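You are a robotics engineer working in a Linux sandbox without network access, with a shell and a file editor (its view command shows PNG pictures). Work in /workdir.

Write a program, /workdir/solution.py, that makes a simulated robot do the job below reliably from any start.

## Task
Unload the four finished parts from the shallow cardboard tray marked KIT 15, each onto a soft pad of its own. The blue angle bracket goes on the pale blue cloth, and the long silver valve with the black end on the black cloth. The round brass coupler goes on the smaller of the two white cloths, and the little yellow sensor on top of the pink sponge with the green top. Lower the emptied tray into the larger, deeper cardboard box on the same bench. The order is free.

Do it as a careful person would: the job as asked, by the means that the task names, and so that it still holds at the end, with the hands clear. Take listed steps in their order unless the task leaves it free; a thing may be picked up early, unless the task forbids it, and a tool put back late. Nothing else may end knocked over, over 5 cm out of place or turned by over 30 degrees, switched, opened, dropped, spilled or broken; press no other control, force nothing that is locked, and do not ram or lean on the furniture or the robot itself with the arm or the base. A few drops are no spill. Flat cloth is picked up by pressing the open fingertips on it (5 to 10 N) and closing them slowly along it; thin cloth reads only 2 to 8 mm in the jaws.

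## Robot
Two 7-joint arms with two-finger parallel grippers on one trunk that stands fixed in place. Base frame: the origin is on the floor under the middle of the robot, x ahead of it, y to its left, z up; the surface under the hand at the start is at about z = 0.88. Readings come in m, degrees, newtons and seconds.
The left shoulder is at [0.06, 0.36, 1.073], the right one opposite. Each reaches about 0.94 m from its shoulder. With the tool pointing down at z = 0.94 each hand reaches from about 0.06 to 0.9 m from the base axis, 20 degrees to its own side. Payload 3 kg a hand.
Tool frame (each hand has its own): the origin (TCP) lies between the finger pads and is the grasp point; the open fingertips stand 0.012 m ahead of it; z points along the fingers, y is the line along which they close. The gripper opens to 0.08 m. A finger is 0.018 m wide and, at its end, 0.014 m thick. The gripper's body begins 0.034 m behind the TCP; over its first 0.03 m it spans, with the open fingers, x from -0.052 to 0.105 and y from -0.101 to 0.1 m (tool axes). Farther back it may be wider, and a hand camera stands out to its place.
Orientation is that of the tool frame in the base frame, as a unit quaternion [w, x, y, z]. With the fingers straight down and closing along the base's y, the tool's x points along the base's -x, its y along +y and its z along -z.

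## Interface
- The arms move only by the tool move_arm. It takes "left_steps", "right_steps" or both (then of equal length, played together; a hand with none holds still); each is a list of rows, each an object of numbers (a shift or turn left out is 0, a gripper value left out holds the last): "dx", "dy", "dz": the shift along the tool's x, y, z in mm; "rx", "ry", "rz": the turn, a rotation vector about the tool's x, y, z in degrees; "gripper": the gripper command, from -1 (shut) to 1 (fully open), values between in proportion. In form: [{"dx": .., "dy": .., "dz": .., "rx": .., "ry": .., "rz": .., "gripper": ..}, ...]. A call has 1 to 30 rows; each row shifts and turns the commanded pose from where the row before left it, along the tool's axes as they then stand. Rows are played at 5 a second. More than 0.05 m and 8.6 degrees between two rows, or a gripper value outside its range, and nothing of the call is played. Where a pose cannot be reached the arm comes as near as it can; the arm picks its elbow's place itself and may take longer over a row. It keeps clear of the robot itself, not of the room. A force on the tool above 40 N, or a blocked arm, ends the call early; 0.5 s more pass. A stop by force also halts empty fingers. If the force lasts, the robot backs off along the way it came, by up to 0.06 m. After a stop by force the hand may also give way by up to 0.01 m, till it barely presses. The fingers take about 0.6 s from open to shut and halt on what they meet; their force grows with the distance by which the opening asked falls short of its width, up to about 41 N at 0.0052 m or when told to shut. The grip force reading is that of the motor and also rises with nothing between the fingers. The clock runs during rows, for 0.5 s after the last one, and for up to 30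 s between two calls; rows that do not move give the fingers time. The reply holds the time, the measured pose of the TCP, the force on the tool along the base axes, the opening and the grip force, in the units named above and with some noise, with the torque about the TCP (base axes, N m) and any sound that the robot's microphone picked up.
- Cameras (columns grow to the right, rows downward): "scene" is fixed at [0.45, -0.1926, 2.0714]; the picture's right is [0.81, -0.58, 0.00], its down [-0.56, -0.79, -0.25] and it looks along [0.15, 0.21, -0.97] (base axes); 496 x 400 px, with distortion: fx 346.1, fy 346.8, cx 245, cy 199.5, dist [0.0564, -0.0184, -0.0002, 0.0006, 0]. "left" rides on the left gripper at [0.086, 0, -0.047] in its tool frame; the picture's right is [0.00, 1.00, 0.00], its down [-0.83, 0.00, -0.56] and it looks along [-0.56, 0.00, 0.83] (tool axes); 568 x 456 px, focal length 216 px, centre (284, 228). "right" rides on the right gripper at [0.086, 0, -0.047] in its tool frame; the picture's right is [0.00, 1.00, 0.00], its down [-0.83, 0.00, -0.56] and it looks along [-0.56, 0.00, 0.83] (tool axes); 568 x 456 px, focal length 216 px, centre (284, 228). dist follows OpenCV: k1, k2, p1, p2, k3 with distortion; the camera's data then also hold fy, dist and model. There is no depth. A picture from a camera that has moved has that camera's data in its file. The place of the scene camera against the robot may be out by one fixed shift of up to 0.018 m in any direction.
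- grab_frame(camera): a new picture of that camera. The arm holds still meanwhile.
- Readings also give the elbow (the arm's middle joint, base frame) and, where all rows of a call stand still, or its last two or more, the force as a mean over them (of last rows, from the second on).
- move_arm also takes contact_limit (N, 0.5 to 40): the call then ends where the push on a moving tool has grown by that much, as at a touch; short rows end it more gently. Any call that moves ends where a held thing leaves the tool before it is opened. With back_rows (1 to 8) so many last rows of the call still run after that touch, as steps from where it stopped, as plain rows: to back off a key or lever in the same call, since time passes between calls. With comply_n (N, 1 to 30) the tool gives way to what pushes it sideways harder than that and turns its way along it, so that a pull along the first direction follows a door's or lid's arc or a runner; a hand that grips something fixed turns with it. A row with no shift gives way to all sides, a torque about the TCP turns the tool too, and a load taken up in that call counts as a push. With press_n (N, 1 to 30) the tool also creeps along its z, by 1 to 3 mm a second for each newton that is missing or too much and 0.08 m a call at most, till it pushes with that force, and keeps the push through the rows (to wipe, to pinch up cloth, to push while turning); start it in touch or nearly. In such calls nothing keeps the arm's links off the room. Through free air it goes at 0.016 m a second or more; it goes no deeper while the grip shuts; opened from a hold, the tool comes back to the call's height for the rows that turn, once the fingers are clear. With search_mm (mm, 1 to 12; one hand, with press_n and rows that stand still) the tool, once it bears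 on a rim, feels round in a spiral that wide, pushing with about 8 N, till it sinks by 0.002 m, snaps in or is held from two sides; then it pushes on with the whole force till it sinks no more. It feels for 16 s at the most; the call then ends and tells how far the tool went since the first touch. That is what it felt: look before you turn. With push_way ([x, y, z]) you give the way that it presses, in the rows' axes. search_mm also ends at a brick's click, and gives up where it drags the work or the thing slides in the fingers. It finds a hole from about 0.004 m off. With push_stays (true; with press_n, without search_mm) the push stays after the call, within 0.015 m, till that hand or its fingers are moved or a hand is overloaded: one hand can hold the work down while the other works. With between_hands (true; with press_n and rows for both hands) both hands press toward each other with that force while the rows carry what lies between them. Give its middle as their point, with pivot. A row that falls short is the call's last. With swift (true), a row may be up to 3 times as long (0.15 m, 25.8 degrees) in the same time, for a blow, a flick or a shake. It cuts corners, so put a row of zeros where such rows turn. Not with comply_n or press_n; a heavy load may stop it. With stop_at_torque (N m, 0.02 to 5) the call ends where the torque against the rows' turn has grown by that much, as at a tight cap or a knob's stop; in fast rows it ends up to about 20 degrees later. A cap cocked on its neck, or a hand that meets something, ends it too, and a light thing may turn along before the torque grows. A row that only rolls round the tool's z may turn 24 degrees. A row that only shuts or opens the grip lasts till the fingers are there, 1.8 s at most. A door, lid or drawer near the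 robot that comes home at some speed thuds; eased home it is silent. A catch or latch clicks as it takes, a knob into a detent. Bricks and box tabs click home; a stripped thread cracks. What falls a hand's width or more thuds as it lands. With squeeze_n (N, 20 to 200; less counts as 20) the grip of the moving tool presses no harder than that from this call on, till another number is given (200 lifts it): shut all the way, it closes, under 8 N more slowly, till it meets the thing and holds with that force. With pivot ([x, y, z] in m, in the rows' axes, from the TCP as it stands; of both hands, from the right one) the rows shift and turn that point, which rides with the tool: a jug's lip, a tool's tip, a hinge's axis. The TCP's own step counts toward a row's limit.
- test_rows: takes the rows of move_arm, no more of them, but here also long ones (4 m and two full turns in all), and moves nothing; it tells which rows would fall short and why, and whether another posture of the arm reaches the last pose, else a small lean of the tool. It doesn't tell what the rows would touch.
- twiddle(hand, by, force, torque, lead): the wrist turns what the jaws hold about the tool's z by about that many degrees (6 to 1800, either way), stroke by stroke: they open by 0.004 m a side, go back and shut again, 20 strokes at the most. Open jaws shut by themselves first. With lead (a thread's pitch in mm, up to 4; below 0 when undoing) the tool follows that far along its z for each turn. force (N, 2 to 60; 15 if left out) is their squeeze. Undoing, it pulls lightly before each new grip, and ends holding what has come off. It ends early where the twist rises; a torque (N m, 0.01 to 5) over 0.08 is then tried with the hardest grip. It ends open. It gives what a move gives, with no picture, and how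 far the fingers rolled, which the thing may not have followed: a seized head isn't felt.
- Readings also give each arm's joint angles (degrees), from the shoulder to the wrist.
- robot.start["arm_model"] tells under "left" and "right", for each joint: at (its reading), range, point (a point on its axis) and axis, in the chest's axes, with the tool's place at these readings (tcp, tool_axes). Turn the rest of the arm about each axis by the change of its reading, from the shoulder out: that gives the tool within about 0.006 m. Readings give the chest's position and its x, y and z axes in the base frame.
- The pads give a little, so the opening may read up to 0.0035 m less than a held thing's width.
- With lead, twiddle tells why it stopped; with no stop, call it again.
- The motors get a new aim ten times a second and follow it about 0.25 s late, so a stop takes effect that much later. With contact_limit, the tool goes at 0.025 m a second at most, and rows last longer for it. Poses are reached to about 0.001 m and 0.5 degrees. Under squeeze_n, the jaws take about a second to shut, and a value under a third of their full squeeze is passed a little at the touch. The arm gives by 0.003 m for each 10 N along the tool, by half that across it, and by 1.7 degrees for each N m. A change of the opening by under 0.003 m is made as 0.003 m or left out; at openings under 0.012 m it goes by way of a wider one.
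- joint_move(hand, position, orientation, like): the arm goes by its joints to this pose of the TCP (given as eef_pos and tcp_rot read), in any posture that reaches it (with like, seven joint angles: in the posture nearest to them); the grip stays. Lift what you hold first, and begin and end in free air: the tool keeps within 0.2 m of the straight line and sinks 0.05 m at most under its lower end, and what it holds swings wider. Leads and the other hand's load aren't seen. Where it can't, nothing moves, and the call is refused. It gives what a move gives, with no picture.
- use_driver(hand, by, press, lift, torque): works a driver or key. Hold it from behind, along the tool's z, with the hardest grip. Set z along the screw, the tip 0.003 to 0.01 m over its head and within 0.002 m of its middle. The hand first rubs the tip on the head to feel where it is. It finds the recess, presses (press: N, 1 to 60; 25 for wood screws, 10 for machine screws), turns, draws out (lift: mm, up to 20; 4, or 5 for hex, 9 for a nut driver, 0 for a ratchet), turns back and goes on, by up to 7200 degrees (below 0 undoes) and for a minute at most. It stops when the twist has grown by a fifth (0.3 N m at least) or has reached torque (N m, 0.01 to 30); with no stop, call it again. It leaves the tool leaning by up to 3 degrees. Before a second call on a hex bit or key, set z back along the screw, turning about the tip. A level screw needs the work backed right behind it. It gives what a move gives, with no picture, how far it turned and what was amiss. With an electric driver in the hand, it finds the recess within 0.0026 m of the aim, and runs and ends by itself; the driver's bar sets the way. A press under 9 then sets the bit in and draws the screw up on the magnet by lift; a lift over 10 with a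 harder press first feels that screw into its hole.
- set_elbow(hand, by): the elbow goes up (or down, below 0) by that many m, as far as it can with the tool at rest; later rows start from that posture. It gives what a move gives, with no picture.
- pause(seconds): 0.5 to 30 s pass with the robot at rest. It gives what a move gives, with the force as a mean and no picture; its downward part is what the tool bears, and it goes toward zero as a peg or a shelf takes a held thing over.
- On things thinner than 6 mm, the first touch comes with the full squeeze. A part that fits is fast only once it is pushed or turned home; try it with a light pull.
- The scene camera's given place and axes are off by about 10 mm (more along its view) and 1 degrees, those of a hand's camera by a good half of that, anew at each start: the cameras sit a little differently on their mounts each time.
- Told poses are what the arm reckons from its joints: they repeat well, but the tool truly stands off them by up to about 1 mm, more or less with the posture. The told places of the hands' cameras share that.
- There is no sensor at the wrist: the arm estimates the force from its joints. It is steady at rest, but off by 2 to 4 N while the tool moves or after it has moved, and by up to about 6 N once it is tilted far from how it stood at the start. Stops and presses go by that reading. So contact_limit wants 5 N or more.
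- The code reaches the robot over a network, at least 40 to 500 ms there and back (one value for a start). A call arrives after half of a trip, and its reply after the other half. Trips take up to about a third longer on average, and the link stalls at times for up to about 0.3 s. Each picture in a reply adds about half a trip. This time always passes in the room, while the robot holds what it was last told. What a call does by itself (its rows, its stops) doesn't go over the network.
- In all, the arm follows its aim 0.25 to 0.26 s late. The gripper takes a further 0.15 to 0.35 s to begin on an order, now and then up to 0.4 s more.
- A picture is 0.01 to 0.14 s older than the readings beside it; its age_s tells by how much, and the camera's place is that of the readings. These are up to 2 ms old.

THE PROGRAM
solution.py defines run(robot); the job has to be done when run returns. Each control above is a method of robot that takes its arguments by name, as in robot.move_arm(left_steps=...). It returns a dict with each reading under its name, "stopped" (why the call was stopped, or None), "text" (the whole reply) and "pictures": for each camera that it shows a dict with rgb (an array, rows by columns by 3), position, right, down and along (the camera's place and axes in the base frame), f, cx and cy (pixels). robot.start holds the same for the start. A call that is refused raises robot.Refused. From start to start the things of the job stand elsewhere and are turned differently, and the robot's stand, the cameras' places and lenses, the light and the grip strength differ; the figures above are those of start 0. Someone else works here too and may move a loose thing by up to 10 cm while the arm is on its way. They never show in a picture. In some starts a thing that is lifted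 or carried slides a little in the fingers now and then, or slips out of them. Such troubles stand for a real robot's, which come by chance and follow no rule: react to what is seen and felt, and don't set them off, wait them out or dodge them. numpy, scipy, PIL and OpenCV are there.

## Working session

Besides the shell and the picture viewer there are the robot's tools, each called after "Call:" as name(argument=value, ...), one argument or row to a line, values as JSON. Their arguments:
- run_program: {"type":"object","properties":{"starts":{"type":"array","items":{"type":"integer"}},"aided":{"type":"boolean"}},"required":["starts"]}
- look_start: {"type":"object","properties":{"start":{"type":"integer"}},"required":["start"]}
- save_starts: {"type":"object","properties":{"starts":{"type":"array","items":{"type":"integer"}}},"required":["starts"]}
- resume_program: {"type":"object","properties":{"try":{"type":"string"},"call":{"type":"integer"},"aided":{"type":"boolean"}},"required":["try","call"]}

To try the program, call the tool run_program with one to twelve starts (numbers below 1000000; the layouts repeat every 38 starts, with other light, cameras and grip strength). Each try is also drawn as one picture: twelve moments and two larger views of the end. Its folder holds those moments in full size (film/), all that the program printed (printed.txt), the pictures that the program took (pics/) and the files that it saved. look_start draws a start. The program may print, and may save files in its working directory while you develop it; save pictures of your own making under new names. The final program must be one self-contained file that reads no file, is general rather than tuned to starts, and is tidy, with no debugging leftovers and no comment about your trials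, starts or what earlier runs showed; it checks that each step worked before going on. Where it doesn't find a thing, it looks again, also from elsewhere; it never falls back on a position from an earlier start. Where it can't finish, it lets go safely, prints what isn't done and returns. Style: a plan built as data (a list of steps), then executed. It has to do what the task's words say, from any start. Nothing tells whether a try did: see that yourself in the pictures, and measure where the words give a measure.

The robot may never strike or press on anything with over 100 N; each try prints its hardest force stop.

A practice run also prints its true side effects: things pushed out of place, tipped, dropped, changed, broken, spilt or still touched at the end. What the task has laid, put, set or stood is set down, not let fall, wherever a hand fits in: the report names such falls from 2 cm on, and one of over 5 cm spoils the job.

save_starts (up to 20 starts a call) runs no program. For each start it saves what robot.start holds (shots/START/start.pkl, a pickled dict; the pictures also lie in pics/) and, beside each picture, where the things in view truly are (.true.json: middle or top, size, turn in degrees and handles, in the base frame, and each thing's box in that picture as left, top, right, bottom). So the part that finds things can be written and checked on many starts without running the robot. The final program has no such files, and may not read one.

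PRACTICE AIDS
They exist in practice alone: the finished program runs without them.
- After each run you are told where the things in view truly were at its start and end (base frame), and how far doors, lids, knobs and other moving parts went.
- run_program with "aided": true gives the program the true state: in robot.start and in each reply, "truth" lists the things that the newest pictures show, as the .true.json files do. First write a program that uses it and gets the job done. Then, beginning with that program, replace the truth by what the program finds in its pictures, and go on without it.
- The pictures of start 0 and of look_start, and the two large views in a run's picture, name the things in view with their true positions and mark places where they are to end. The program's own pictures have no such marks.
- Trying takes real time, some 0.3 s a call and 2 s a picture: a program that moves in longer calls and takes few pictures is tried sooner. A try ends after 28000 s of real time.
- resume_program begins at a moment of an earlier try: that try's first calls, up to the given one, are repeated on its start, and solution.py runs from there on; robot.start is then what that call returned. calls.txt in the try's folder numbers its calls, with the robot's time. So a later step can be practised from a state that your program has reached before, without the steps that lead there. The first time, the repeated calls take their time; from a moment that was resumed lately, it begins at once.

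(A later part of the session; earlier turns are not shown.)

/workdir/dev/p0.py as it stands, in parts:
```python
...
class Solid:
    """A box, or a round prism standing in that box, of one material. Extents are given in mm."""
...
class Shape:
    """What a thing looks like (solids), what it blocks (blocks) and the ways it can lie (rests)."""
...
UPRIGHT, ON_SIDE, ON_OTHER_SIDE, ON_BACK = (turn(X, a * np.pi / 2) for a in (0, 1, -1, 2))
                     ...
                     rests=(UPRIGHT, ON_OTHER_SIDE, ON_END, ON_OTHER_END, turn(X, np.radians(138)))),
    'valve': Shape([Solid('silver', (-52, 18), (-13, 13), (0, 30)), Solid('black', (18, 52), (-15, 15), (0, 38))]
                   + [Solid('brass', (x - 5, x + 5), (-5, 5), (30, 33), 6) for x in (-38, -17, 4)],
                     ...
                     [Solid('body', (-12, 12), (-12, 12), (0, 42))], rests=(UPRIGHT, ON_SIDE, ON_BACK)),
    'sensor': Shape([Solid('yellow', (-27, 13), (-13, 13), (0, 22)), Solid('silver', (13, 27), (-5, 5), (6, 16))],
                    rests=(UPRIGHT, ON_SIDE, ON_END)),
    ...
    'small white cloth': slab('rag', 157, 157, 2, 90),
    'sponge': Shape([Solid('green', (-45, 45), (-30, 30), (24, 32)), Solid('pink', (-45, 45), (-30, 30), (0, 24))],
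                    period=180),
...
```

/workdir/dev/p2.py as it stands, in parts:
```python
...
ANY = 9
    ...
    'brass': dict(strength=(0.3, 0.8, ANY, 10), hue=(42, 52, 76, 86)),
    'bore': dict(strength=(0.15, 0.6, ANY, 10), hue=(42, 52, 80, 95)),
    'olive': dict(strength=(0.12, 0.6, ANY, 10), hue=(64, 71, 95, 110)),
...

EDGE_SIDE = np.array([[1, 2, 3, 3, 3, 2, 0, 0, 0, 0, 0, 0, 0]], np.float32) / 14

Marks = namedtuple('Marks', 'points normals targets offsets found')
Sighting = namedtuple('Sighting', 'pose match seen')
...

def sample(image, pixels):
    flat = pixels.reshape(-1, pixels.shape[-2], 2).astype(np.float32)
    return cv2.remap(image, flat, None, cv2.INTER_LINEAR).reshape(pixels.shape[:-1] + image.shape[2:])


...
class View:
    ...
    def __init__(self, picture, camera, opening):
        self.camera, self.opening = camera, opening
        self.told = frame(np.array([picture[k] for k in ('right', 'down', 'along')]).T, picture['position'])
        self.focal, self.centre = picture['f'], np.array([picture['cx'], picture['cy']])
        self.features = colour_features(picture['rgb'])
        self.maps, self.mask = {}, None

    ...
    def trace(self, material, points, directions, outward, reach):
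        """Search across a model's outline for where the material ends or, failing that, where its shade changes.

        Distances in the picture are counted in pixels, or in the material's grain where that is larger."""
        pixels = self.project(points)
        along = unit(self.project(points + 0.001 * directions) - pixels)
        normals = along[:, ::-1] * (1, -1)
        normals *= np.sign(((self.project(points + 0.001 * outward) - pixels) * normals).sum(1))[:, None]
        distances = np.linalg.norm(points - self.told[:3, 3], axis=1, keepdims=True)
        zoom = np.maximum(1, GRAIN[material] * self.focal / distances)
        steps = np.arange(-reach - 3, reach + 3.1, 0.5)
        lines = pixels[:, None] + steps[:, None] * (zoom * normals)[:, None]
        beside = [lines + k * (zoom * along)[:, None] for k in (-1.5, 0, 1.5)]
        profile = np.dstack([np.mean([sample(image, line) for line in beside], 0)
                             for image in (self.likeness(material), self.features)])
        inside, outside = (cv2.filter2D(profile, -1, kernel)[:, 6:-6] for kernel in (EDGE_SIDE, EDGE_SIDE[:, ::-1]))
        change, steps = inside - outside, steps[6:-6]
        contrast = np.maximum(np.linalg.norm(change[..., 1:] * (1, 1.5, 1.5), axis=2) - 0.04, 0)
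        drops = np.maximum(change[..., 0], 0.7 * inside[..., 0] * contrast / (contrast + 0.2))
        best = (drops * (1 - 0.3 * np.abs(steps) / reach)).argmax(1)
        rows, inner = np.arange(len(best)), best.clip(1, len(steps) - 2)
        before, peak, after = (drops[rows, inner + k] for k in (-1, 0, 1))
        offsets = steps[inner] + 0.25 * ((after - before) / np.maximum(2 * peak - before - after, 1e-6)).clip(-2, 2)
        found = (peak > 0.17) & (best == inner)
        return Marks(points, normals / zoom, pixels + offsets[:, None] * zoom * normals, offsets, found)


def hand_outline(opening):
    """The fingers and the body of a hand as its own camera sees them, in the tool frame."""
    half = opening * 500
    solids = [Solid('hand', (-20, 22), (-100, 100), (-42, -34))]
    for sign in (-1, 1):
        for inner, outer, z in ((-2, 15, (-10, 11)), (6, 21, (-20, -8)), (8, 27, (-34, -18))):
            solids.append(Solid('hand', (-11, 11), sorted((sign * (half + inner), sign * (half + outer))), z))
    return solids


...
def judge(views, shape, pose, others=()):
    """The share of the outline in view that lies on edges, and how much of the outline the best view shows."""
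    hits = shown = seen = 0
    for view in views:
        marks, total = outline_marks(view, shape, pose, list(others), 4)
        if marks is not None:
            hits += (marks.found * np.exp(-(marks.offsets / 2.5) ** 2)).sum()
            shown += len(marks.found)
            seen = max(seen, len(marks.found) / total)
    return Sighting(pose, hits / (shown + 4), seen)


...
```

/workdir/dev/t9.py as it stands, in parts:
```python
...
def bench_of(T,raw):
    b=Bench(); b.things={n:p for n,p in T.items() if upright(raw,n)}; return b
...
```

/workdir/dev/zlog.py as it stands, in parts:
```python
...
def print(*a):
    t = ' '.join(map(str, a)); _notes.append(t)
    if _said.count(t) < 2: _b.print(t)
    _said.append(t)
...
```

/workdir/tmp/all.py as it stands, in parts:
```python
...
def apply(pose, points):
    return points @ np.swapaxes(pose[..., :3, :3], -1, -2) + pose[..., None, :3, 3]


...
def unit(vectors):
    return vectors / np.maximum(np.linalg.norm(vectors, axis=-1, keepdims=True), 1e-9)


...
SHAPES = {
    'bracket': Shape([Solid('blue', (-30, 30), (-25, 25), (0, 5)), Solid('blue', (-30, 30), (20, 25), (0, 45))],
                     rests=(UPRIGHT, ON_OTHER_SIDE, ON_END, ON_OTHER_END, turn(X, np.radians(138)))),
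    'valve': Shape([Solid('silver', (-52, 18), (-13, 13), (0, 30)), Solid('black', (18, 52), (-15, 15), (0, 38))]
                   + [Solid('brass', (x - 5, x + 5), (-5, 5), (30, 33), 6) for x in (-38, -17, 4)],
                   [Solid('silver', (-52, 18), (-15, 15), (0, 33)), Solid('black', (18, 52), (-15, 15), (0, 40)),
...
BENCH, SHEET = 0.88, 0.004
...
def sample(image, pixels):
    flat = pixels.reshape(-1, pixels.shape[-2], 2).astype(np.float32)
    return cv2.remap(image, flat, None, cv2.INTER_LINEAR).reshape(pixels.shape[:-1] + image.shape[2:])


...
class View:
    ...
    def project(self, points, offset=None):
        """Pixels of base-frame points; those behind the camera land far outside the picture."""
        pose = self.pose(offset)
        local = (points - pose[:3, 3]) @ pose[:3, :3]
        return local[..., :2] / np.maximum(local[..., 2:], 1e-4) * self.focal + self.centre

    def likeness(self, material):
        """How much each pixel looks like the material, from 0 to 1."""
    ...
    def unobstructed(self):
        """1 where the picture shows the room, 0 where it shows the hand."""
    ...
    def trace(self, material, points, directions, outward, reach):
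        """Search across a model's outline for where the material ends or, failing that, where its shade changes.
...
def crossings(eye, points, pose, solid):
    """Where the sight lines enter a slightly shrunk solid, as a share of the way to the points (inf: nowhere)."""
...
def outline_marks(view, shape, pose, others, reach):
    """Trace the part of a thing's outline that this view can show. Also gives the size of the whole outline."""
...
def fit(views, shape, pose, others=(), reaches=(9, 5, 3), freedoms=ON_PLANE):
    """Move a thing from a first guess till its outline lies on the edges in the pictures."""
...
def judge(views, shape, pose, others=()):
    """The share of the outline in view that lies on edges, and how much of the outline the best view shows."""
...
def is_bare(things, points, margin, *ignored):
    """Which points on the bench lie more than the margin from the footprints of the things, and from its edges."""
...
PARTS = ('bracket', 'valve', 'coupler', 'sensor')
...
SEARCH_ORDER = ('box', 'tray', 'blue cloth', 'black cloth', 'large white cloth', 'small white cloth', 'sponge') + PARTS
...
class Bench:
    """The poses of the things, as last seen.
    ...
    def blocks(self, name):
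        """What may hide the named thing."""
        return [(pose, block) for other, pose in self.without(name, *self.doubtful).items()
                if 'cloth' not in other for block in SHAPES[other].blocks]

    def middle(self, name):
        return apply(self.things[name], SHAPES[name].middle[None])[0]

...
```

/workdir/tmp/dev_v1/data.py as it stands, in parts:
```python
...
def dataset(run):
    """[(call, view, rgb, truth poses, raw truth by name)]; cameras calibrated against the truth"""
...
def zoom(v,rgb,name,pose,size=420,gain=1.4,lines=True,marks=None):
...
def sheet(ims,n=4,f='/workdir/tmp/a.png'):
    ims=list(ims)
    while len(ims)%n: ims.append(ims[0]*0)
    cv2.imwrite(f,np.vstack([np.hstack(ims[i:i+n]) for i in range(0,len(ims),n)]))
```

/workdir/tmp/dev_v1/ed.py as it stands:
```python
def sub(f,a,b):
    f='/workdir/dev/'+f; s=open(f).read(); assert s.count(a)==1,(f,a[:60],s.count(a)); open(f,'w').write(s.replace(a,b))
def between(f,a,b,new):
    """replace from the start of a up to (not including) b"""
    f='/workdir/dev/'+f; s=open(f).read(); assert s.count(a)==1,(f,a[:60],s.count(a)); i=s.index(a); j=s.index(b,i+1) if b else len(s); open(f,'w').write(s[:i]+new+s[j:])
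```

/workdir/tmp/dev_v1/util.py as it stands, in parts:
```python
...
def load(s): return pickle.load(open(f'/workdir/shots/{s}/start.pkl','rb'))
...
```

```bash
cd /workdir; ls -la tmp/fits_* dev/t9.py; ps aux | grep t9 | head
```

```text
-rw-r--r-- 1 agent agent   1832 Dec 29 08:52 dev/t9.py
-rw-r--r-- 1 agent agent  55357 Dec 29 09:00 tmp/fits_005_start4.pkl
-rw-r--r-- 1 agent agent  53870 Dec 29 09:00 tmp/fits_005_start5.pkl
-rw-r--r-- 1 agent agent  53005 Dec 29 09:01 tmp/fits_005_start6.pkl
-rw-r--r-- 1 agent agent  48408 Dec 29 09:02 tmp/fits_005_start7.pkl
-rw-r--r-- 1 agent agent  82961 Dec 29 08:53 tmp/fits_008_start1.pkl
-rw-r--r-- 1 agent agent 114961 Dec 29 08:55 tmp/fits_008_start2.pkl
-rw-r--r-- 1 agent agent 121804 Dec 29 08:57 tmp/fits_008_start22.pkl
-rw-r--r-- 1 agent agent 149385 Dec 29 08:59 tmp/fits_008_start27.pkl
-rw-r--r-- 1 agent agent 129583 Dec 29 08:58 tmp/fits_008_start3.pkl
-rw-r--r-- 1 agent agent 156211 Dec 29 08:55 tmp/fits_008_start8.pkl
agent     3405  0.0  0.0   4320  2672 ?        S    09:17   0:00 grep t9
```

```bash
cd /workdir; cat > dev/t10.py <<'E'
"""per-mark features of the collected fits"""
import sys; sys.path.insert(0,'/workdir/dev')
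from t9 import *
def tensor(v):
    if not hasattr(v,'J'):
        gx,gy=(cv2.Sobel(v.features,-1,*o,scale=1/8)*np.float32([1,1.5,1.5]) for o in((1,0),(0,1)))
        v.J=cv2.GaussianBlur(np.dstack([(gx*gx-gy*gy).sum(2),(2*gx*gy).sum(2),(gx*gx+gy*gy).sum(2)]),(0,0),.7)
    return v.J
def feats(v,sh,pose,others):
    eye=v.pose()[:3,3]; R=[]
    for si,(solid,edges) in enumerate(zip(sh.solids,sh.edges)):
        points=apply(pose,edges[:,0]); d,one,other=(edges[:,k]@pose[:3,:3].T for k in(1,2,3))
        facing,sight=(((eye-points)*one).sum(1)>0)!=(((eye-points)*other).sum(1)>0),unit(eye-points)
        keep=facing&(np.abs((sight*d).sum(1))<.9); keep&=sample(v.unobstructed(),v.project(points).clip(-9,2000))>.99
        if not keep.any(): continue
        for place,block in [(pose,s) for s in sh.solids if s is not solid]+others:
            e=crossings(eye,points,place,block); keep&=e==np.inf if block.material==solid.material else e>.99
        if not keep.any(): continue
        m=v.trace(solid.material,points[keep],d[keep],(one+other)[keep],4); px=v.project(m.points); z=1/np.linalg.norm(m.normals,axis=1); n=m.normals*z[:,None]
        st=np.arange(-6,6.1,1); line=px[:,None]+st[:,None]*(z[:,None]*n)[:,None]
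        J=sample(tensor(v),line); c2=n[:,0]**2-n[:,1]**2; s2=2*n[:,0]*n[:,1]
        al=J[...,0]*c2[:,None]+J[...,1]*s2[:,None]
        R.append(dict(mat=solid.material,found=m.found,off=m.offsets,al=al,en=J[...,2],like=sample(v.likeness(solid.material),line),zoom=z))
    return R
if __name__=='__main__':
  for run in sys.argv[1:]:
    D={}
    for d in dataset(run): D.setdefault(d[0],[]).append(d)
    out=[]
    for i,n,pose,lab in pickle.load(open(f'/workdir/tmp/fits_{run}.pkl','rb')):
        if i==0: continue
        _,v,rgb,T,raw,now=D[i][0]; b=bench_of(T,raw); mid=apply(pose,SHAPES[n].middle[None])
        on=bool(is_bare({'mixer':T['mixer']},mid*(1,1,0)+BENCH*Z,0.01)[0])
        j=judge([v],SHAPES[n],pose,b.blocks(n))
        out.append(dict(run=run,i=i,n=n,pose=pose,lab=lab,on=on,old=j.match,seen=j.seen,d=np.linalg.norm(mid-v.pose()[:3,3]),F=feats(v,SHAPES[n],pose,b.blocks(n))))
    pickle.dump(out,open(f'/workdir/tmp/feat_{run}.pkl','wb'))
E
export OMP_NUM_THREADS=1; time (timeout 500 python dev/t10.py 008_start{1,2,3} 005_start{4,5} & timeout 500 python dev/t10.py 008_start{8,22,27} 005_start{6,7}; wait)
cat > dev/t11.py <<'E'
import pickle,glob,numpy as np,sys
R=[r for f in glob.glob('/workdir/tmp/feat_*.pkl') for r in pickle.load(open(f,'rb')) if r['on'] or r['lab']==1]
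def cat(r,k): return np.concatenate([f[k] for f in r['F']])
def report(title,fn,names=None):
    print(title)
    for n in names or dict.fromkeys(r['n'] for r in sorted(R,key=lambda r:r['n'])):
        rs=[r for r in R if r['n']==n and r['F']]; s=np.array([fn(r) for r in rs]); lab=np.array([r['lab'] for r in rs]); seen=np.array([r['seen'] for r in rs])
        p,q=s[(lab==1)&(seen>.35)],s[lab==0]; q=q if len(q) else np.zeros(1)
        tag=lambda k:rs[k]['run'][2]+'_'+rs[k]['run'][9:]+':'+str(rs[k]['i'])
        wp=[k for k in np.argsort(s) if lab[k]==1 and seen[k]>.35][:2]; wn=[k for k in np.argsort(-s) if lab[k]==0][:3]
        print('  %-17s pos %3d min %.2f p5 %.2f med %.2f | neg %4d p90 %.2f p99 %.2f max %.2f'%(n,len(p),p.min(),*np.percentile(p,[5,50]),len(q),*np.percentile(q,[90,99,100])),*map(tag,wp),'|',*map(tag,wn))
def orient(r,eps=.012,w=2):
    a=cat(r,'al')/(cat(r,'en')+eps**2); k=np.exp(-(np.arange(-6,7)/w)**2); return (a*k).sum(1)/k.sum()
if __name__=='__main__':
    report('old',lambda r:r['old'])
    report('orient',lambda r:orient(r).sum()/(len(cat(r,'off'))+4))
E
timeout 300 python dev/t11.py
```

```text
old
  black cloth       pos  61 min 0.73 p5 0.81 med 0.89 | neg   21 p90 0.53 p99 0.60 max 0.61 8_27:3 8_2:120 | 8_27:2 8_3:85 8_3:78
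  blue cloth        pos  60 min 0.78 p5 0.84 med 0.91 | neg    6 p90 0.45 p99 0.49 max 0.50 8_27:18 8_1:59 | 8_3:67 8_27:29 8_27:29
  box               pos  40 min 0.34 p5 0.41 med 0.87 | neg   20 p90 0.36 p99 0.47 max 0.48 8_8:106 8_22:98 | 8_1:5 8_1:49 8_1:49
  bracket           pos  55 min 0.47 p5 0.53 med 0.87 | neg  199 p90 0.57 p99 0.81 max 0.88 5_5:4 5_5:6 | 5_7:3 8_27:78 5_7:9
  coupler           pos  53 min 0.38 p5 0.41 med 0.65 | neg  442 p90 0.60 p99 0.72 max 0.81 8_3:114 8_3:108 | 8_2:101 8_2:101 8_2:101
  large white cloth pos  18 min 0.87 p5 0.87 med 0.91 | neg   70 p90 0.41 p99 0.45 max 0.50 8_1:37 8_1:44 | 8_22:92 8_8:144 8_2:95
  sensor            pos  59 min 0.57 p5 0.65 med 0.77 | neg  221 p90 0.41 p99 0.50 max 0.73 8_1:30 8_27:29 | 8_22:120 8_27:29 8_22:87
  small white cloth pos  51 min 0.53 p5 0.70 med 0.76 | neg  142 p90 0.49 p99 0.58 max 0.64 5_4:4 5_6:4 | 8_1:44 8_1:37 8_1:44
  sponge            pos  30 min 0.29 p5 0.42 med 0.73 | neg    3 p90 0.23 p99 0.24 max 0.24 8_8:138 8_8:127 | 8_22:116 8_22:6 8_2:3
  tray              pos  79 min 0.71 p5 0.78 med 0.88 | neg   20 p90 0.58 p99 0.77 max 0.81 5_7:9 8_2:62 | 8_27:6 8_1:3 5_7:3
  valve             pos  43 min 0.42 p5 0.53 med 0.65 | neg  466 p90 0.42 p99 0.62 max 0.79 8_3:3 8_3:5 | 5_7:4 5_5:7 5_5:7
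orient
  black cloth       pos  61 min 0.80 p5 0.82 med 0.89 | neg   21 p90 0.42 p99 0.50 max 0.50 8_22:98 8_2:34 | 8_3:85 8_3:78 8_27:2
  blue cloth        pos  60 min 0.65 p5 0.67 med 0.80 | neg    6 p90 0.36 p99 0.36 max 0.36 8_1:59 8_27:18 | 8_3:67 8_27:29 8_27:29
  box               pos  40 min 0.33 p5 0.38 med 0.84 | neg   20 p90 0.42 p99 0.52 max 0.52 8_8:106 8_22:98 | 8_3:27 8_1:49 8_1:5
  bracket           pos  55 min 0.45 p5 0.65 med 0.86 | neg  199 p90 0.37 p99 0.71 max 0.75 5_6:4 5_5:4 | 8_27:25 8_27:78 8_27:69
  coupler           pos  53 min 0.54 p5 0.56 med 0.64 | neg  442 p90 0.47 p99 0.62 max 0.67 8_3:100 8_3:104 | 8_8:110 8_8:110 8_22:118
  large white cloth pos  18 min 0.81 p5 0.81 med 0.85 | neg   70 p90 0.37 p99 0.56 max 0.62 8_8:144 8_1:44 | 8_3:67 8_22:92 8_8:138
  sensor            pos  59 min 0.36 p5 0.54 med 0.67 | neg  221 p90 0.30 p99 0.47 max 0.47 8_27:88 8_27:29 | 8_2:120 8_2:120 8_8:28
  small white cloth pos  51 min 0.31 p5 0.36 med 0.57 | neg  142 p90 0.41 p99 0.44 max 0.45 8_22:62 8_22:69 | 8_22:2 8_1:6 8_8:6
  sponge            pos  30 min 0.62 p5 0.67 med 0.79 | neg    3 p90 0.20 p99 0.21 max 0.21 8_8:80 8_3:85 | 8_22:6 8_22:116 8_2:3
  tray              pos  79 min 0.76 p5 0.78 med 0.86 | neg   20 p90 0.50 p99 0.73 max 0.75 8_22:39 8_3:43 | 8_27:6 8_3:27 8_8:119
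  valve             pos  43 min 0.20 p5 0.49 med 0.60 | neg  466 p90 0.35 p99 0.49 max 0.62 8_3:3 8_3:5 | 8_8:108 5_5:7 5_5:7
real	0m33.411s
user	0m58.744s
sys	0m1.315s
```

```bash
cd /workdir; cat > dev/t12.py <<'E'
import sys; sys.path.insert(0,'/workdir/dev')
from data import *
import t11
def show(rs,fn,n=6,size=280):
    cache={}; ims=[]
    for r in rs:
        if r['run'] not in cache: cache[r['run']]={d[0]:d for d in dataset(r['run'])}
        _,v,rgb,*_=cache[r['run']][r['i']]; im=zoom(v,rgb,r['n'],r['pose'],size=size)
        cv2.putText(im,'%s %s:%d L%d %.2f s%.2f d%.2f'%(r['n'][:4],r['run'][9:],r['i'],r['lab'],fn(r),r['seen'],r['d']),(2,14),0,.45,(0,255,255),1); ims.append(im)
    sheet(ims,n)
def worst(n,lab,fn,k):
    rs=sorted([r for r in t11.R if r['n']==n and r['lab']==lab and r['F'] and (lab!=1 or r['seen']>.35)],key=lambda r:fn(r)*(1 if lab==1 else -1)); out=[]
    for r in rs:
        if not any(o['run']==r['run'] and o['i']==r['i'] for o in out): out.append(r)
    return out[:k]
if __name__=='__main__':
    fn=lambda r:r['old']+t11.orient(r).mean()
    show(worst('coupler',0,fn,6)+worst('bracket',0,fn,4)+worst('valve',0,fn,3)+worst('sensor',0,fn,2)+worst('tray',0,fn,2)+worst('small white cloth',0,fn,1)+worst('box',1,fn,2)+worst('sponge',1,fn,2)+worst('bracket',1,fn,1)+worst('valve',1,fn,1),fn)
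E
OMP_NUM_THREADS=1 timeout 500 python dev/t12.py
```

```text
(no output)
```

View /workdir/tmp/a.png

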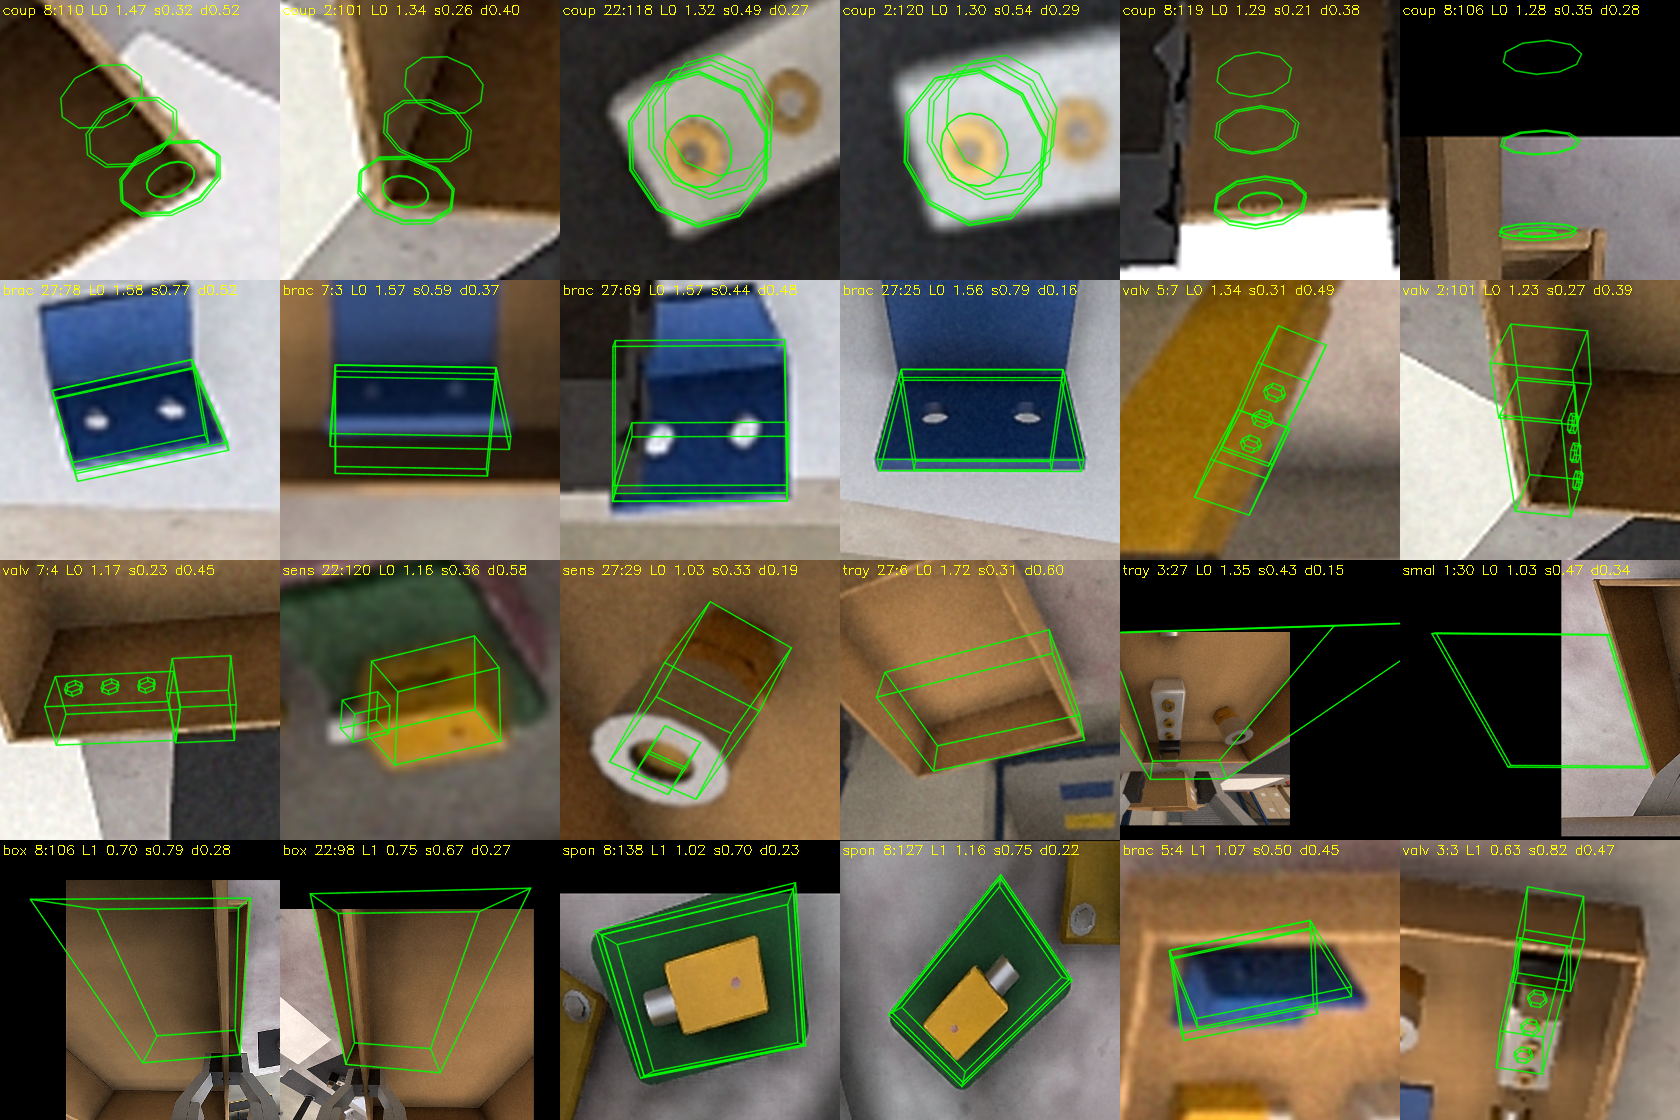

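```bash
cd /workdir; cat > dev/t13.py <<'E'
import sys; sys.path.insert(0,'/workdir/dev')
import t11, pickle, numpy as np
from t11 import *
from data import dataset, SHAPES, apply, PARTS
import os
if not os.path.exists('/workdir/tmp/Ts.pkl'):
    pickle.dump({run:{d[0]:d[3] for d in dataset(run)} for run in {r['run'] for r in R}},open('/workdir/tmp/Ts.pkl','wb'))
Ts=pickle.load(open('/workdir/tmp/Ts.pkl','rb'))
def keep(r):
    T=Ts[r['run']][r['i']]
    if T['tray'][2,3]>.92: return False
    if r['lab']==1: return True
    m=apply(r['pose'],SHAPES[r['n']].middle[None])[0]
    if r['n'] in PARTS:
        if np.linalg.norm((m-T[r['n']][:3,3])[:2])<.09: return False
        for o in PARTS:
            if o!=r['n'] and o in T and (np.abs(apply(np.linalg.inv(T[o]),m[None])[0]-SHAPES[o].middle)<SHAPES[o].high-SHAPES[o].middle+.008)[:2].all(): return False
    return r['seen']>.4
R[:]=[r for r in R if keep(r)]
def inside(r): return cat(r,'like')[:,3:6].max(1)
def edge(r): return cat(r,'found')*np.exp(-(cat(r,'off')/2.5)**2)
def mean(x): return x.sum()/(len(x)+4)
def ori(r,eps=.012):
    a=cat(r,'al')/(cat(r,'en')+eps**2); k=np.exp(-(np.arange(-6,7)/4)**2); return (a*k).max(1).clip(0)
if __name__=='__main__':
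    N=['bracket','valve','coupler','sensor','sponge','small white cloth','tray','box']
    report('old',lambda r:r['old'],N)
    report('o*edge',lambda r:mean(orient(r).clip(0)*edge(r))**.5,N)
    report('o*inside',lambda r:mean(orient(r).clip(0)*np.minimum(1,2*inside(r))),N)
    report('sum',lambda r:mean(orient(r)*np.minimum(1,2*inside(r))+edge(r))/2,N)
E
OMP_NUM_THREADS=1 timeout 500 python dev/t13.py
```

```text
old
  bracket           pos  55 min 0.47 p5 0.53 med 0.87 | neg   35 p90 0.37 p99 0.47 max 0.47 5_5:4 5_5:6 | 8_2:120 8_22:2 8_22:2
  valve             pos  43 min 0.42 p5 0.53 med 0.65 | neg  304 p90 0.36 p99 0.45 max 0.49 8_3:3 8_3:5 | 8_8:3 8_3:6 8_3:11
  coupler           pos  53 min 0.38 p5 0.41 med 0.65 | neg  110 p90 0.38 p99 0.44 max 0.45 8_3:114 8_3:108 | 8_22:120 8_8:3 8_22:5
  sensor            pos  59 min 0.57 p5 0.65 med 0.77 | neg   63 p90 0.37 p99 0.43 max 0.46 8_1:30 8_27:29 | 8_1:57 8_8:5 8_8:5
  sponge            pos  30 min 0.29 p5 0.42 med 0.73 | neg    3 p90 0.23 p99 0.24 max 0.24 8_8:138 8_8:127 | 8_22:116 8_22:6 8_2:3
  small white cloth pos  51 min 0.53 p5 0.70 med 0.76 | neg  130 p90 0.47 p99 0.56 max 0.57 5_4:4 5_6:4 | 8_1:44 8_1:30 8_1:37
  tray              pos  79 min 0.71 p5 0.78 med 0.88 | neg   12 p90 0.58 p99 0.60 max 0.60 5_7:9 8_2:62 | 8_1:3 5_7:3 8_3:27
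  box               pos  34 min 0.77 p5 0.81 med 0.88 | neg   16 p90 0.32 p99 0.46 max 0.48 8_27:3 8_22:36 | 8_1:5 5_6:9 5_6:9
o*edge
  bracket           pos  55 min 0.59 p5 0.67 med 0.89 | neg   35 p90 0.52 p99 0.58 max 0.61 5_5:4 5_6:4 | 8_2:120 8_22:2 8_22:2
  valve             pos  43 min 0.48 p5 0.58 med 0.69 | neg  304 p90 0.51 p99 0.60 max 0.62 8_3:5 8_3:3 | 8_8:3 8_3:6 8_3:43
  coupler           pos  53 min 0.48 p5 0.50 med 0.70 | neg  110 p90 0.49 p99 0.54 max 0.55 8_3:114 8_3:113 | 8_3:78 8_2:25 8_2:25
  sensor            pos  59 min 0.61 p5 0.69 med 0.78 | neg   63 p90 0.49 p99 0.54 max 0.54 8_27:29 8_27:88 | 8_1:59 8_1:59 8_1:57
  sponge            pos  30 min 0.51 p5 0.60 med 0.79 | neg    3 p90 0.41 p99 0.41 max 0.41 8_8:138 8_8:127 | 8_22:116 8_22:6 8_2:3
  small white cloth pos  51 min 0.51 p5 0.55 med 0.68 | neg  130 p90 0.62 p99 0.67 max 0.68 8_22:62 8_22:69 | 8_22:2 8_27:6 8_2:2
  tray              pos  79 min 0.80 p5 0.85 med 0.91 | neg   12 p90 0.68 p99 0.72 max 0.72 5_7:9 8_2:62 | 8_3:27 5_7:3 8_1:3
  box               pos  34 min 0.86 p5 0.87 med 0.90 | neg   16 p90 0.52 p99 0.60 max 0.61 8_22:36 8_27:3 | 8_1:5 5_6:9 8_3:67
o*inside
  bracket           pos  55 min 0.47 p5 0.56 med 0.86 | neg   35 p90 0.27 p99 0.34 max 0.37 5_6:4 5_5:7 | 8_2:120 8_2:120 8_22:2
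  valve             pos  43 min 0.30 p5 0.40 med 0.54 | neg  304 p90 0.29 p99 0.39 max 0.41 8_3:5 8_3:3 | 8_8:141 8_3:6 8_8:3
  coupler           pos  53 min 0.47 p5 0.49 med 0.59 | neg  110 p90 0.28 p99 0.33 max 0.35 8_3:100 8_3:113 | 8_3:78 8_27:18 8_27:18
  sensor            pos  59 min 0.47 p5 0.57 med 0.70 | neg   63 p90 0.27 p99 0.38 max 0.39 8_27:88 8_27:29 | 8_1:59 8_1:59 8_1:57
  sponge            pos  30 min 0.45 p5 0.48 med 0.70 | neg    3 p90 0.20 p99 0.20 max 0.20 8_8:138 5_7:9 | 8_22:6 8_22:116 8_2:3
  small white cloth pos  51 min 0.31 p5 0.35 med 0.57 | neg  130 p90 0.44 p99 0.46 max 0.47 8_22:62 8_22:69 | 8_1:59 8_1:6 8_22:2
  tray              pos  79 min 0.69 p5 0.78 med 0.86 | neg   12 p90 0.54 p99 0.56 max 0.56 5_7:9 8_22:39 | 5_7:3 8_3:27 5_7:4
  box               pos  34 min 0.77 p5 0.82 med 0.85 | neg   16 p90 0.36 p99 0.48 max 0.49 8_22:36 8_2:108 | 8_3:27 8_1:5 8_3:67
sum
  bracket           pos  55 min 0.48 p5 0.55 med 0.86 | neg   35 p90 0.30 p99 0.40 max 0.42 5_5:4 5_5:7 | 8_2:120 8_22:2 8_22:2
  valve             pos  43 min 0.32 p5 0.46 med 0.60 | neg  304 p90 0.28 p99 0.36 max 0.41 8_3:3 8_3:5 | 8_3:11 8_8:66 8_3:6
  coupler           pos  53 min 0.44 p5 0.45 med 0.63 | neg  110 p90 0.27 p99 0.34 max 0.37 8_3:113 8_3:108 | 8_3:78 8_2:25 8_2:25
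  sensor            pos  59 min 0.51 p5 0.62 med 0.71 | neg   63 p90 0.27 p99 0.33 max 0.33 8_27:29 8_1:30 | 8_1:59 8_1:59 8_1:57
  sponge            pos  30 min 0.37 p5 0.45 med 0.73 | neg    3 p90 0.21 p99 0.21 max 0.21 8_8:138 8_8:127 | 8_22:116 8_22:6 8_2:3
  small white cloth pos  51 min 0.52 p5 0.54 med 0.65 | neg  130 p90 0.44 p99 0.46 max 0.47 5_4:4 8_22:62 | 5_7:3 8_22:2 8_22:2
  tray              pos  79 min 0.70 p5 0.80 med 0.87 | neg   12 p90 0.52 p99 0.56 max 0.56 5_7:9 8_3:43 | 8_3:27 5_7:3 8_1:3
  box               pos  34 min 0.78 p5 0.81 med 0.87 | neg   16 p90 0.35 p99 0.41 max 0.42 8_22:36 8_27:3 | 8_1:5 8_3:27 5_6:9
```

```bash
cd /workdir; cat > /tmp/v.py <<'E'
import sys; sys.path.insert(0,'/workdir/dev')
from data import *
ims=[]
for run,i in(('008_start3',27),('008_start3',40),('008_start3',93),('008_start1',11),('008_start2',120),('008_start22',118),('008_start8',11),('008_start3',5)):
    d={d[0]:d for d in dataset(run)}[i]; v=d[1]; b=Bench(); b.things=d[3]; p=fit([v],SHAPES['valve'],d[3]['valve'],b.blocks('valve')).pose
    m,_=outline_marks(v,SHAPES['valve'],p,b.blocks('valve'),4)
    ims.append(zoom(v,d[2],'valve',p,size=400,lines=False,marks=m,gain=1.7))
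sheet(ims)
E
OMP_NUM_THREADS=1 timeout 300 python /tmp/v.py
```

```text
(no output)
```

View /workdir/tmp/a.png

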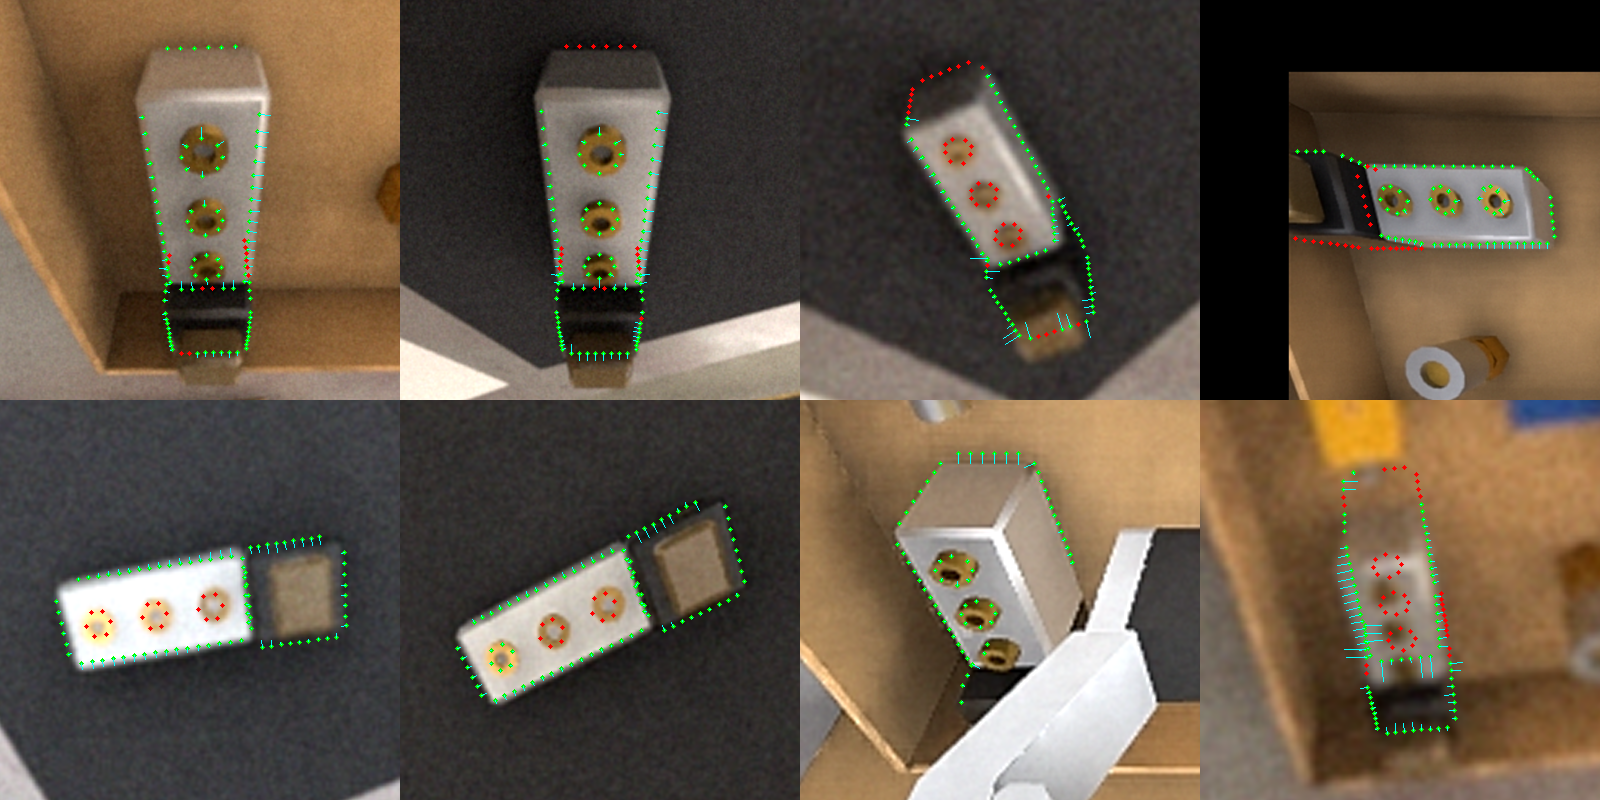

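```bash
cd /workdir; cp -r dev /tmp/dev_008; cat > /tmp/e.py <<'E'
import sys; sys.path.insert(0,'/workdir/dev')
from ed import *
between('p0.py',"    'valve': Shape(","    'sensor': Shape(","""    'valve': Shape([Solid('silver', (-52, 18), (-14, 14), (0, 29)), Solid('black', (18, 52), (-15, 15), (0, 38)),
                    Solid('amber', (26, 46), (-10, 10), (38, 52))]
                   + [Solid('amber', (x - 5.5, x + 5.5), (-5.5, 5.5), (29, 33), 6) for x in (-38, -17, 4)],
                   [Solid('silver', (-52, 18), (-15, 15), (0, 33)), Solid('black', (18, 52), (-15, 15), (0, 40)),
                    Solid('plug', (25, 46), (-11, 11), (40, 53))],
                   rests=(UPRIGHT, ON_SIDE, ON_OTHER_SIDE)),
    'coupler': Shape([Solid('brass', (-12.5, 12.5), (-12.5, 12.5), (0, 19), 10),
                      Solid('silver', (-13.5, 13.5), (-13.5, 13.5), (19, 41), 10),
                      Solid('steel', (-14, 14), (-14, 14), (41, 42), 10),
                      Solid('amber', (-6.8, 6.8), (-6.8, 6.8), (41.7, 42), 18)],
                     [Solid('body', (-12, 12), (-12, 12), (0, 42))], rests=(UPRIGHT, ON_SIDE, ON_BACK)),
""")
sub('p0.py',"Solid('pink', (-45, 45), (-30, 30), (0, 24))","Solid('pink', (-44, 44), (-29, 29), (0, 25))")
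sub('p2.py',"    'bore': dict(strength=(0.15, 0.6, ANY, 10), hue=(42, 52, 80, 95)),","    'amber': dict(strength=(0.08, 0.45, ANY, 10), hue=(38, 50, 80, 95)),")
sub('p2.py',"'points normals targets offsets found'","'points normals targets found quality'")
sub('p2.py',"""def sample(image, pixels):""",'''def edge_directions(features):
    """The direction of the change at each pixel, as a vector of twice its angle that fades where there is only grain."""
    dx, dy = (cv2.Sobel(features, -1, *order, scale=1 / 8) * FEATURE_WEIGHTS for order in ((1, 0), (0, 1)))
    tensor = np.dstack([product.sum(2) for product in (dx * dx - dy * dy, 2 * dx * dy, dx * dx + dy * dy)])
    tensor = cv2.GaussianBlur(tensor, (0, 0), 0.9)
    return tensor[..., :2] / (tensor[..., 2:] + 0.012 ** 2)


def sample(image, pixels):'''.replace('product.sum(2) for product in','term.sum(2) for term in'))
sub('p2.py',"EDGE_SIDE = ","FEATURE_WEIGHTS = np.float32([1, 1.5, 1.5])\nEDGE_SIDE = ")
sub('p2.py',"        self.maps, self.mask = {}, None","        self.directions = edge_directions(self.features)\n        self.maps, self.mask = {}, None")
sub('p2.py',"change[..., 1:] * (1, 1.5, 1.5)","change[..., 1:] * FEATURE_WEIGHTS")
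between('p2.py',"        return Marks(points, normals / zoom","\n\ndef hand_outline","""        targets = pixels + (offsets * found)[:, None] * zoom * normals
        doubled = np.c_[normals[:, 0] ** 2 - normals[:, 1] ** 2, 2 * normals.prod(1)]
        parallel = (sample(self.directions, targets) * doubled).sum(1)
        filled = np.minimum(2 * inside[:, len(steps) // 2, 0], 1)
        quality = (found + parallel * filled) / 2 * np.exp(-(offsets * found / 3) ** 2)
        return Marks(points, normals / zoom, targets, found, quality)
""")
sub('p2.py',"hits += (marks.found * np.exp(-(marks.offsets / 2.5) ** 2)).sum()","hits += marks.quality.sum()")
E
python /tmp/e.py
cat > dev/t14.py <<'E'
"""refit the collected true/false poses with the present code and report"""
import sys; sys.path.insert(0,'/workdir/dev')
from t13 import *
from t9 import *
import t11
if __name__=='__main__':
    names=sys.argv[1:] or SEARCH_ORDER; rng=np.random.default_rng(0)
    for run in sorted({r['run'] for r in t11.R}):
        D={d[0]:d for d in dataset(run)}
        for r in t11.R:
            if r['run']==run and r['n'] in names:
                _,v,rgb,T,raw,now=D[r['i']]; b=bench_of(T,raw)
                if r['lab']!=1 and r['old']<.27: r['new']=0; continue
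                s=fit([v],SHAPES[r['n']],r['pose'],b.blocks(r['n']),(5,3)); r['new']=s.match; r['seen']=s.seen; r['pose']=s.pose; r['e']=np.linalg.norm((s.pose-T[r['n']])[:2,3])*1000
    report('new',lambda r:r['new'],names)
    for n in names:
        e=[r['e'] for r in t11.R if r['n']==n and r['lab']==1 and r['seen']>.35]; w=[r['new'] for r in t11.R if r['n']==n and r['lab']==2] or [0]
        print(n,'err',np.percentile(e,[50,90,100]).round(1),'wrong rest',np.percentile(w,[90,100]).round(2))
    pickle.dump(t11.R,open('/workdir/tmp/R.pkl','wb'))
E
OMP_NUM_THREADS=1 timeout 560 python dev/t14.py
```

```text
new
  box               pos  34 min 0.78 p5 0.81 med 0.87 | neg   16 p90 0.32 p99 0.42 max 0.43 8_27:3 8_22:36 | 8_1:5 5_6:9 8_3:27
  tray              pos  79 min 0.70 p5 0.79 med 0.87 | neg   12 p90 0.52 p99 0.56 max 0.57 5_7:9 8_2:62 | 8_3:27 5_7:3 8_1:3
  blue cloth        pos  60 min 0.77 p5 0.80 med 0.88 | neg    1 p90 0.00 p99 0.00 max 0.00 8_1:59 8_27:18 | 8_3:104
  black cloth       pos  57 min 0.74 p5 0.82 med 0.90 | neg   15 p90 0.45 p99 0.51 max 0.51 8_27:3 8_2:120 | 8_3:85 8_3:78 8_22:27
  large white cloth pos  16 min 0.86 p5 0.86 med 0.90 | neg   67 p90 0.39 p99 0.41 max 0.41 8_1:37 8_1:44 | 8_2:95 8_3:95 8_27:69
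  small white cloth pos  51 min 0.57 p5 0.68 med 0.75 | neg  130 p90 0.47 p99 0.50 max 0.51 5_4:4 8_1:57 | 8_1:37 8_1:26 8_1:26
  sponge            pos  30 min 0.53 p5 0.55 med 0.69 | neg    3 p90 0.00 p99 0.00 max 0.00 8_8:138 8_1:5 | 8_22:6 8_22:116 8_2:3
  bracket           pos  55 min 0.46 p5 0.51 med 0.85 | neg   35 p90 0.30 p99 0.40 max 0.43 5_5:4 5_5:6 | 8_2:120 8_22:2 8_2:120
  valve             pos  43 min 0.40 p5 0.58 med 0.72 | neg  302 p90 0.29 p99 0.42 max 0.44 8_3:5 8_3:3 | 8_8:66 8_3:43 5_4:3
  coupler           pos  53 min 0.42 p5 0.42 med 0.63 | neg  110 p90 0.28 p99 0.34 max 0.38 8_3:114 8_3:108 | 8_3:78 8_2:25 8_2:25
  sensor            pos  59 min 0.50 p5 0.62 med 0.73 | neg   63 p90 0.29 p99 0.36 max 0.37 8_27:29 8_1:30 | 8_1:59 8_1:59 8_1:59
box err [1.4 2.6 4.3] wrong rest [0.89 0.91]
tray err [1.1 2.4 4.4] wrong rest [0.9  0.92]
blue cloth err [1.4 2.1 2.5] wrong rest [0.9  0.93]
black cloth err [1.2 3.2 4.7] wrong rest [0.91 0.92]
large white cloth err [1.4 1.9 3. ] wrong rest [0.92 0.93]
small white cloth err [1.7 3.5 4.9] wrong rest [0.84 0.88]
sponge err [1.5 2.4 2.9] wrong rest [0.79 0.84]
bracket err [2.5 4.7 7.3] wrong rest [0. 0.]
valve err [ 1.5  2.9 22.7] wrong rest [0. 0.]
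coupler err [1.2 2.8 3.7] wrong rest [0. 0.]
sensor err [1.6 2.2 8.9] wrong rest [0. 0.]
```

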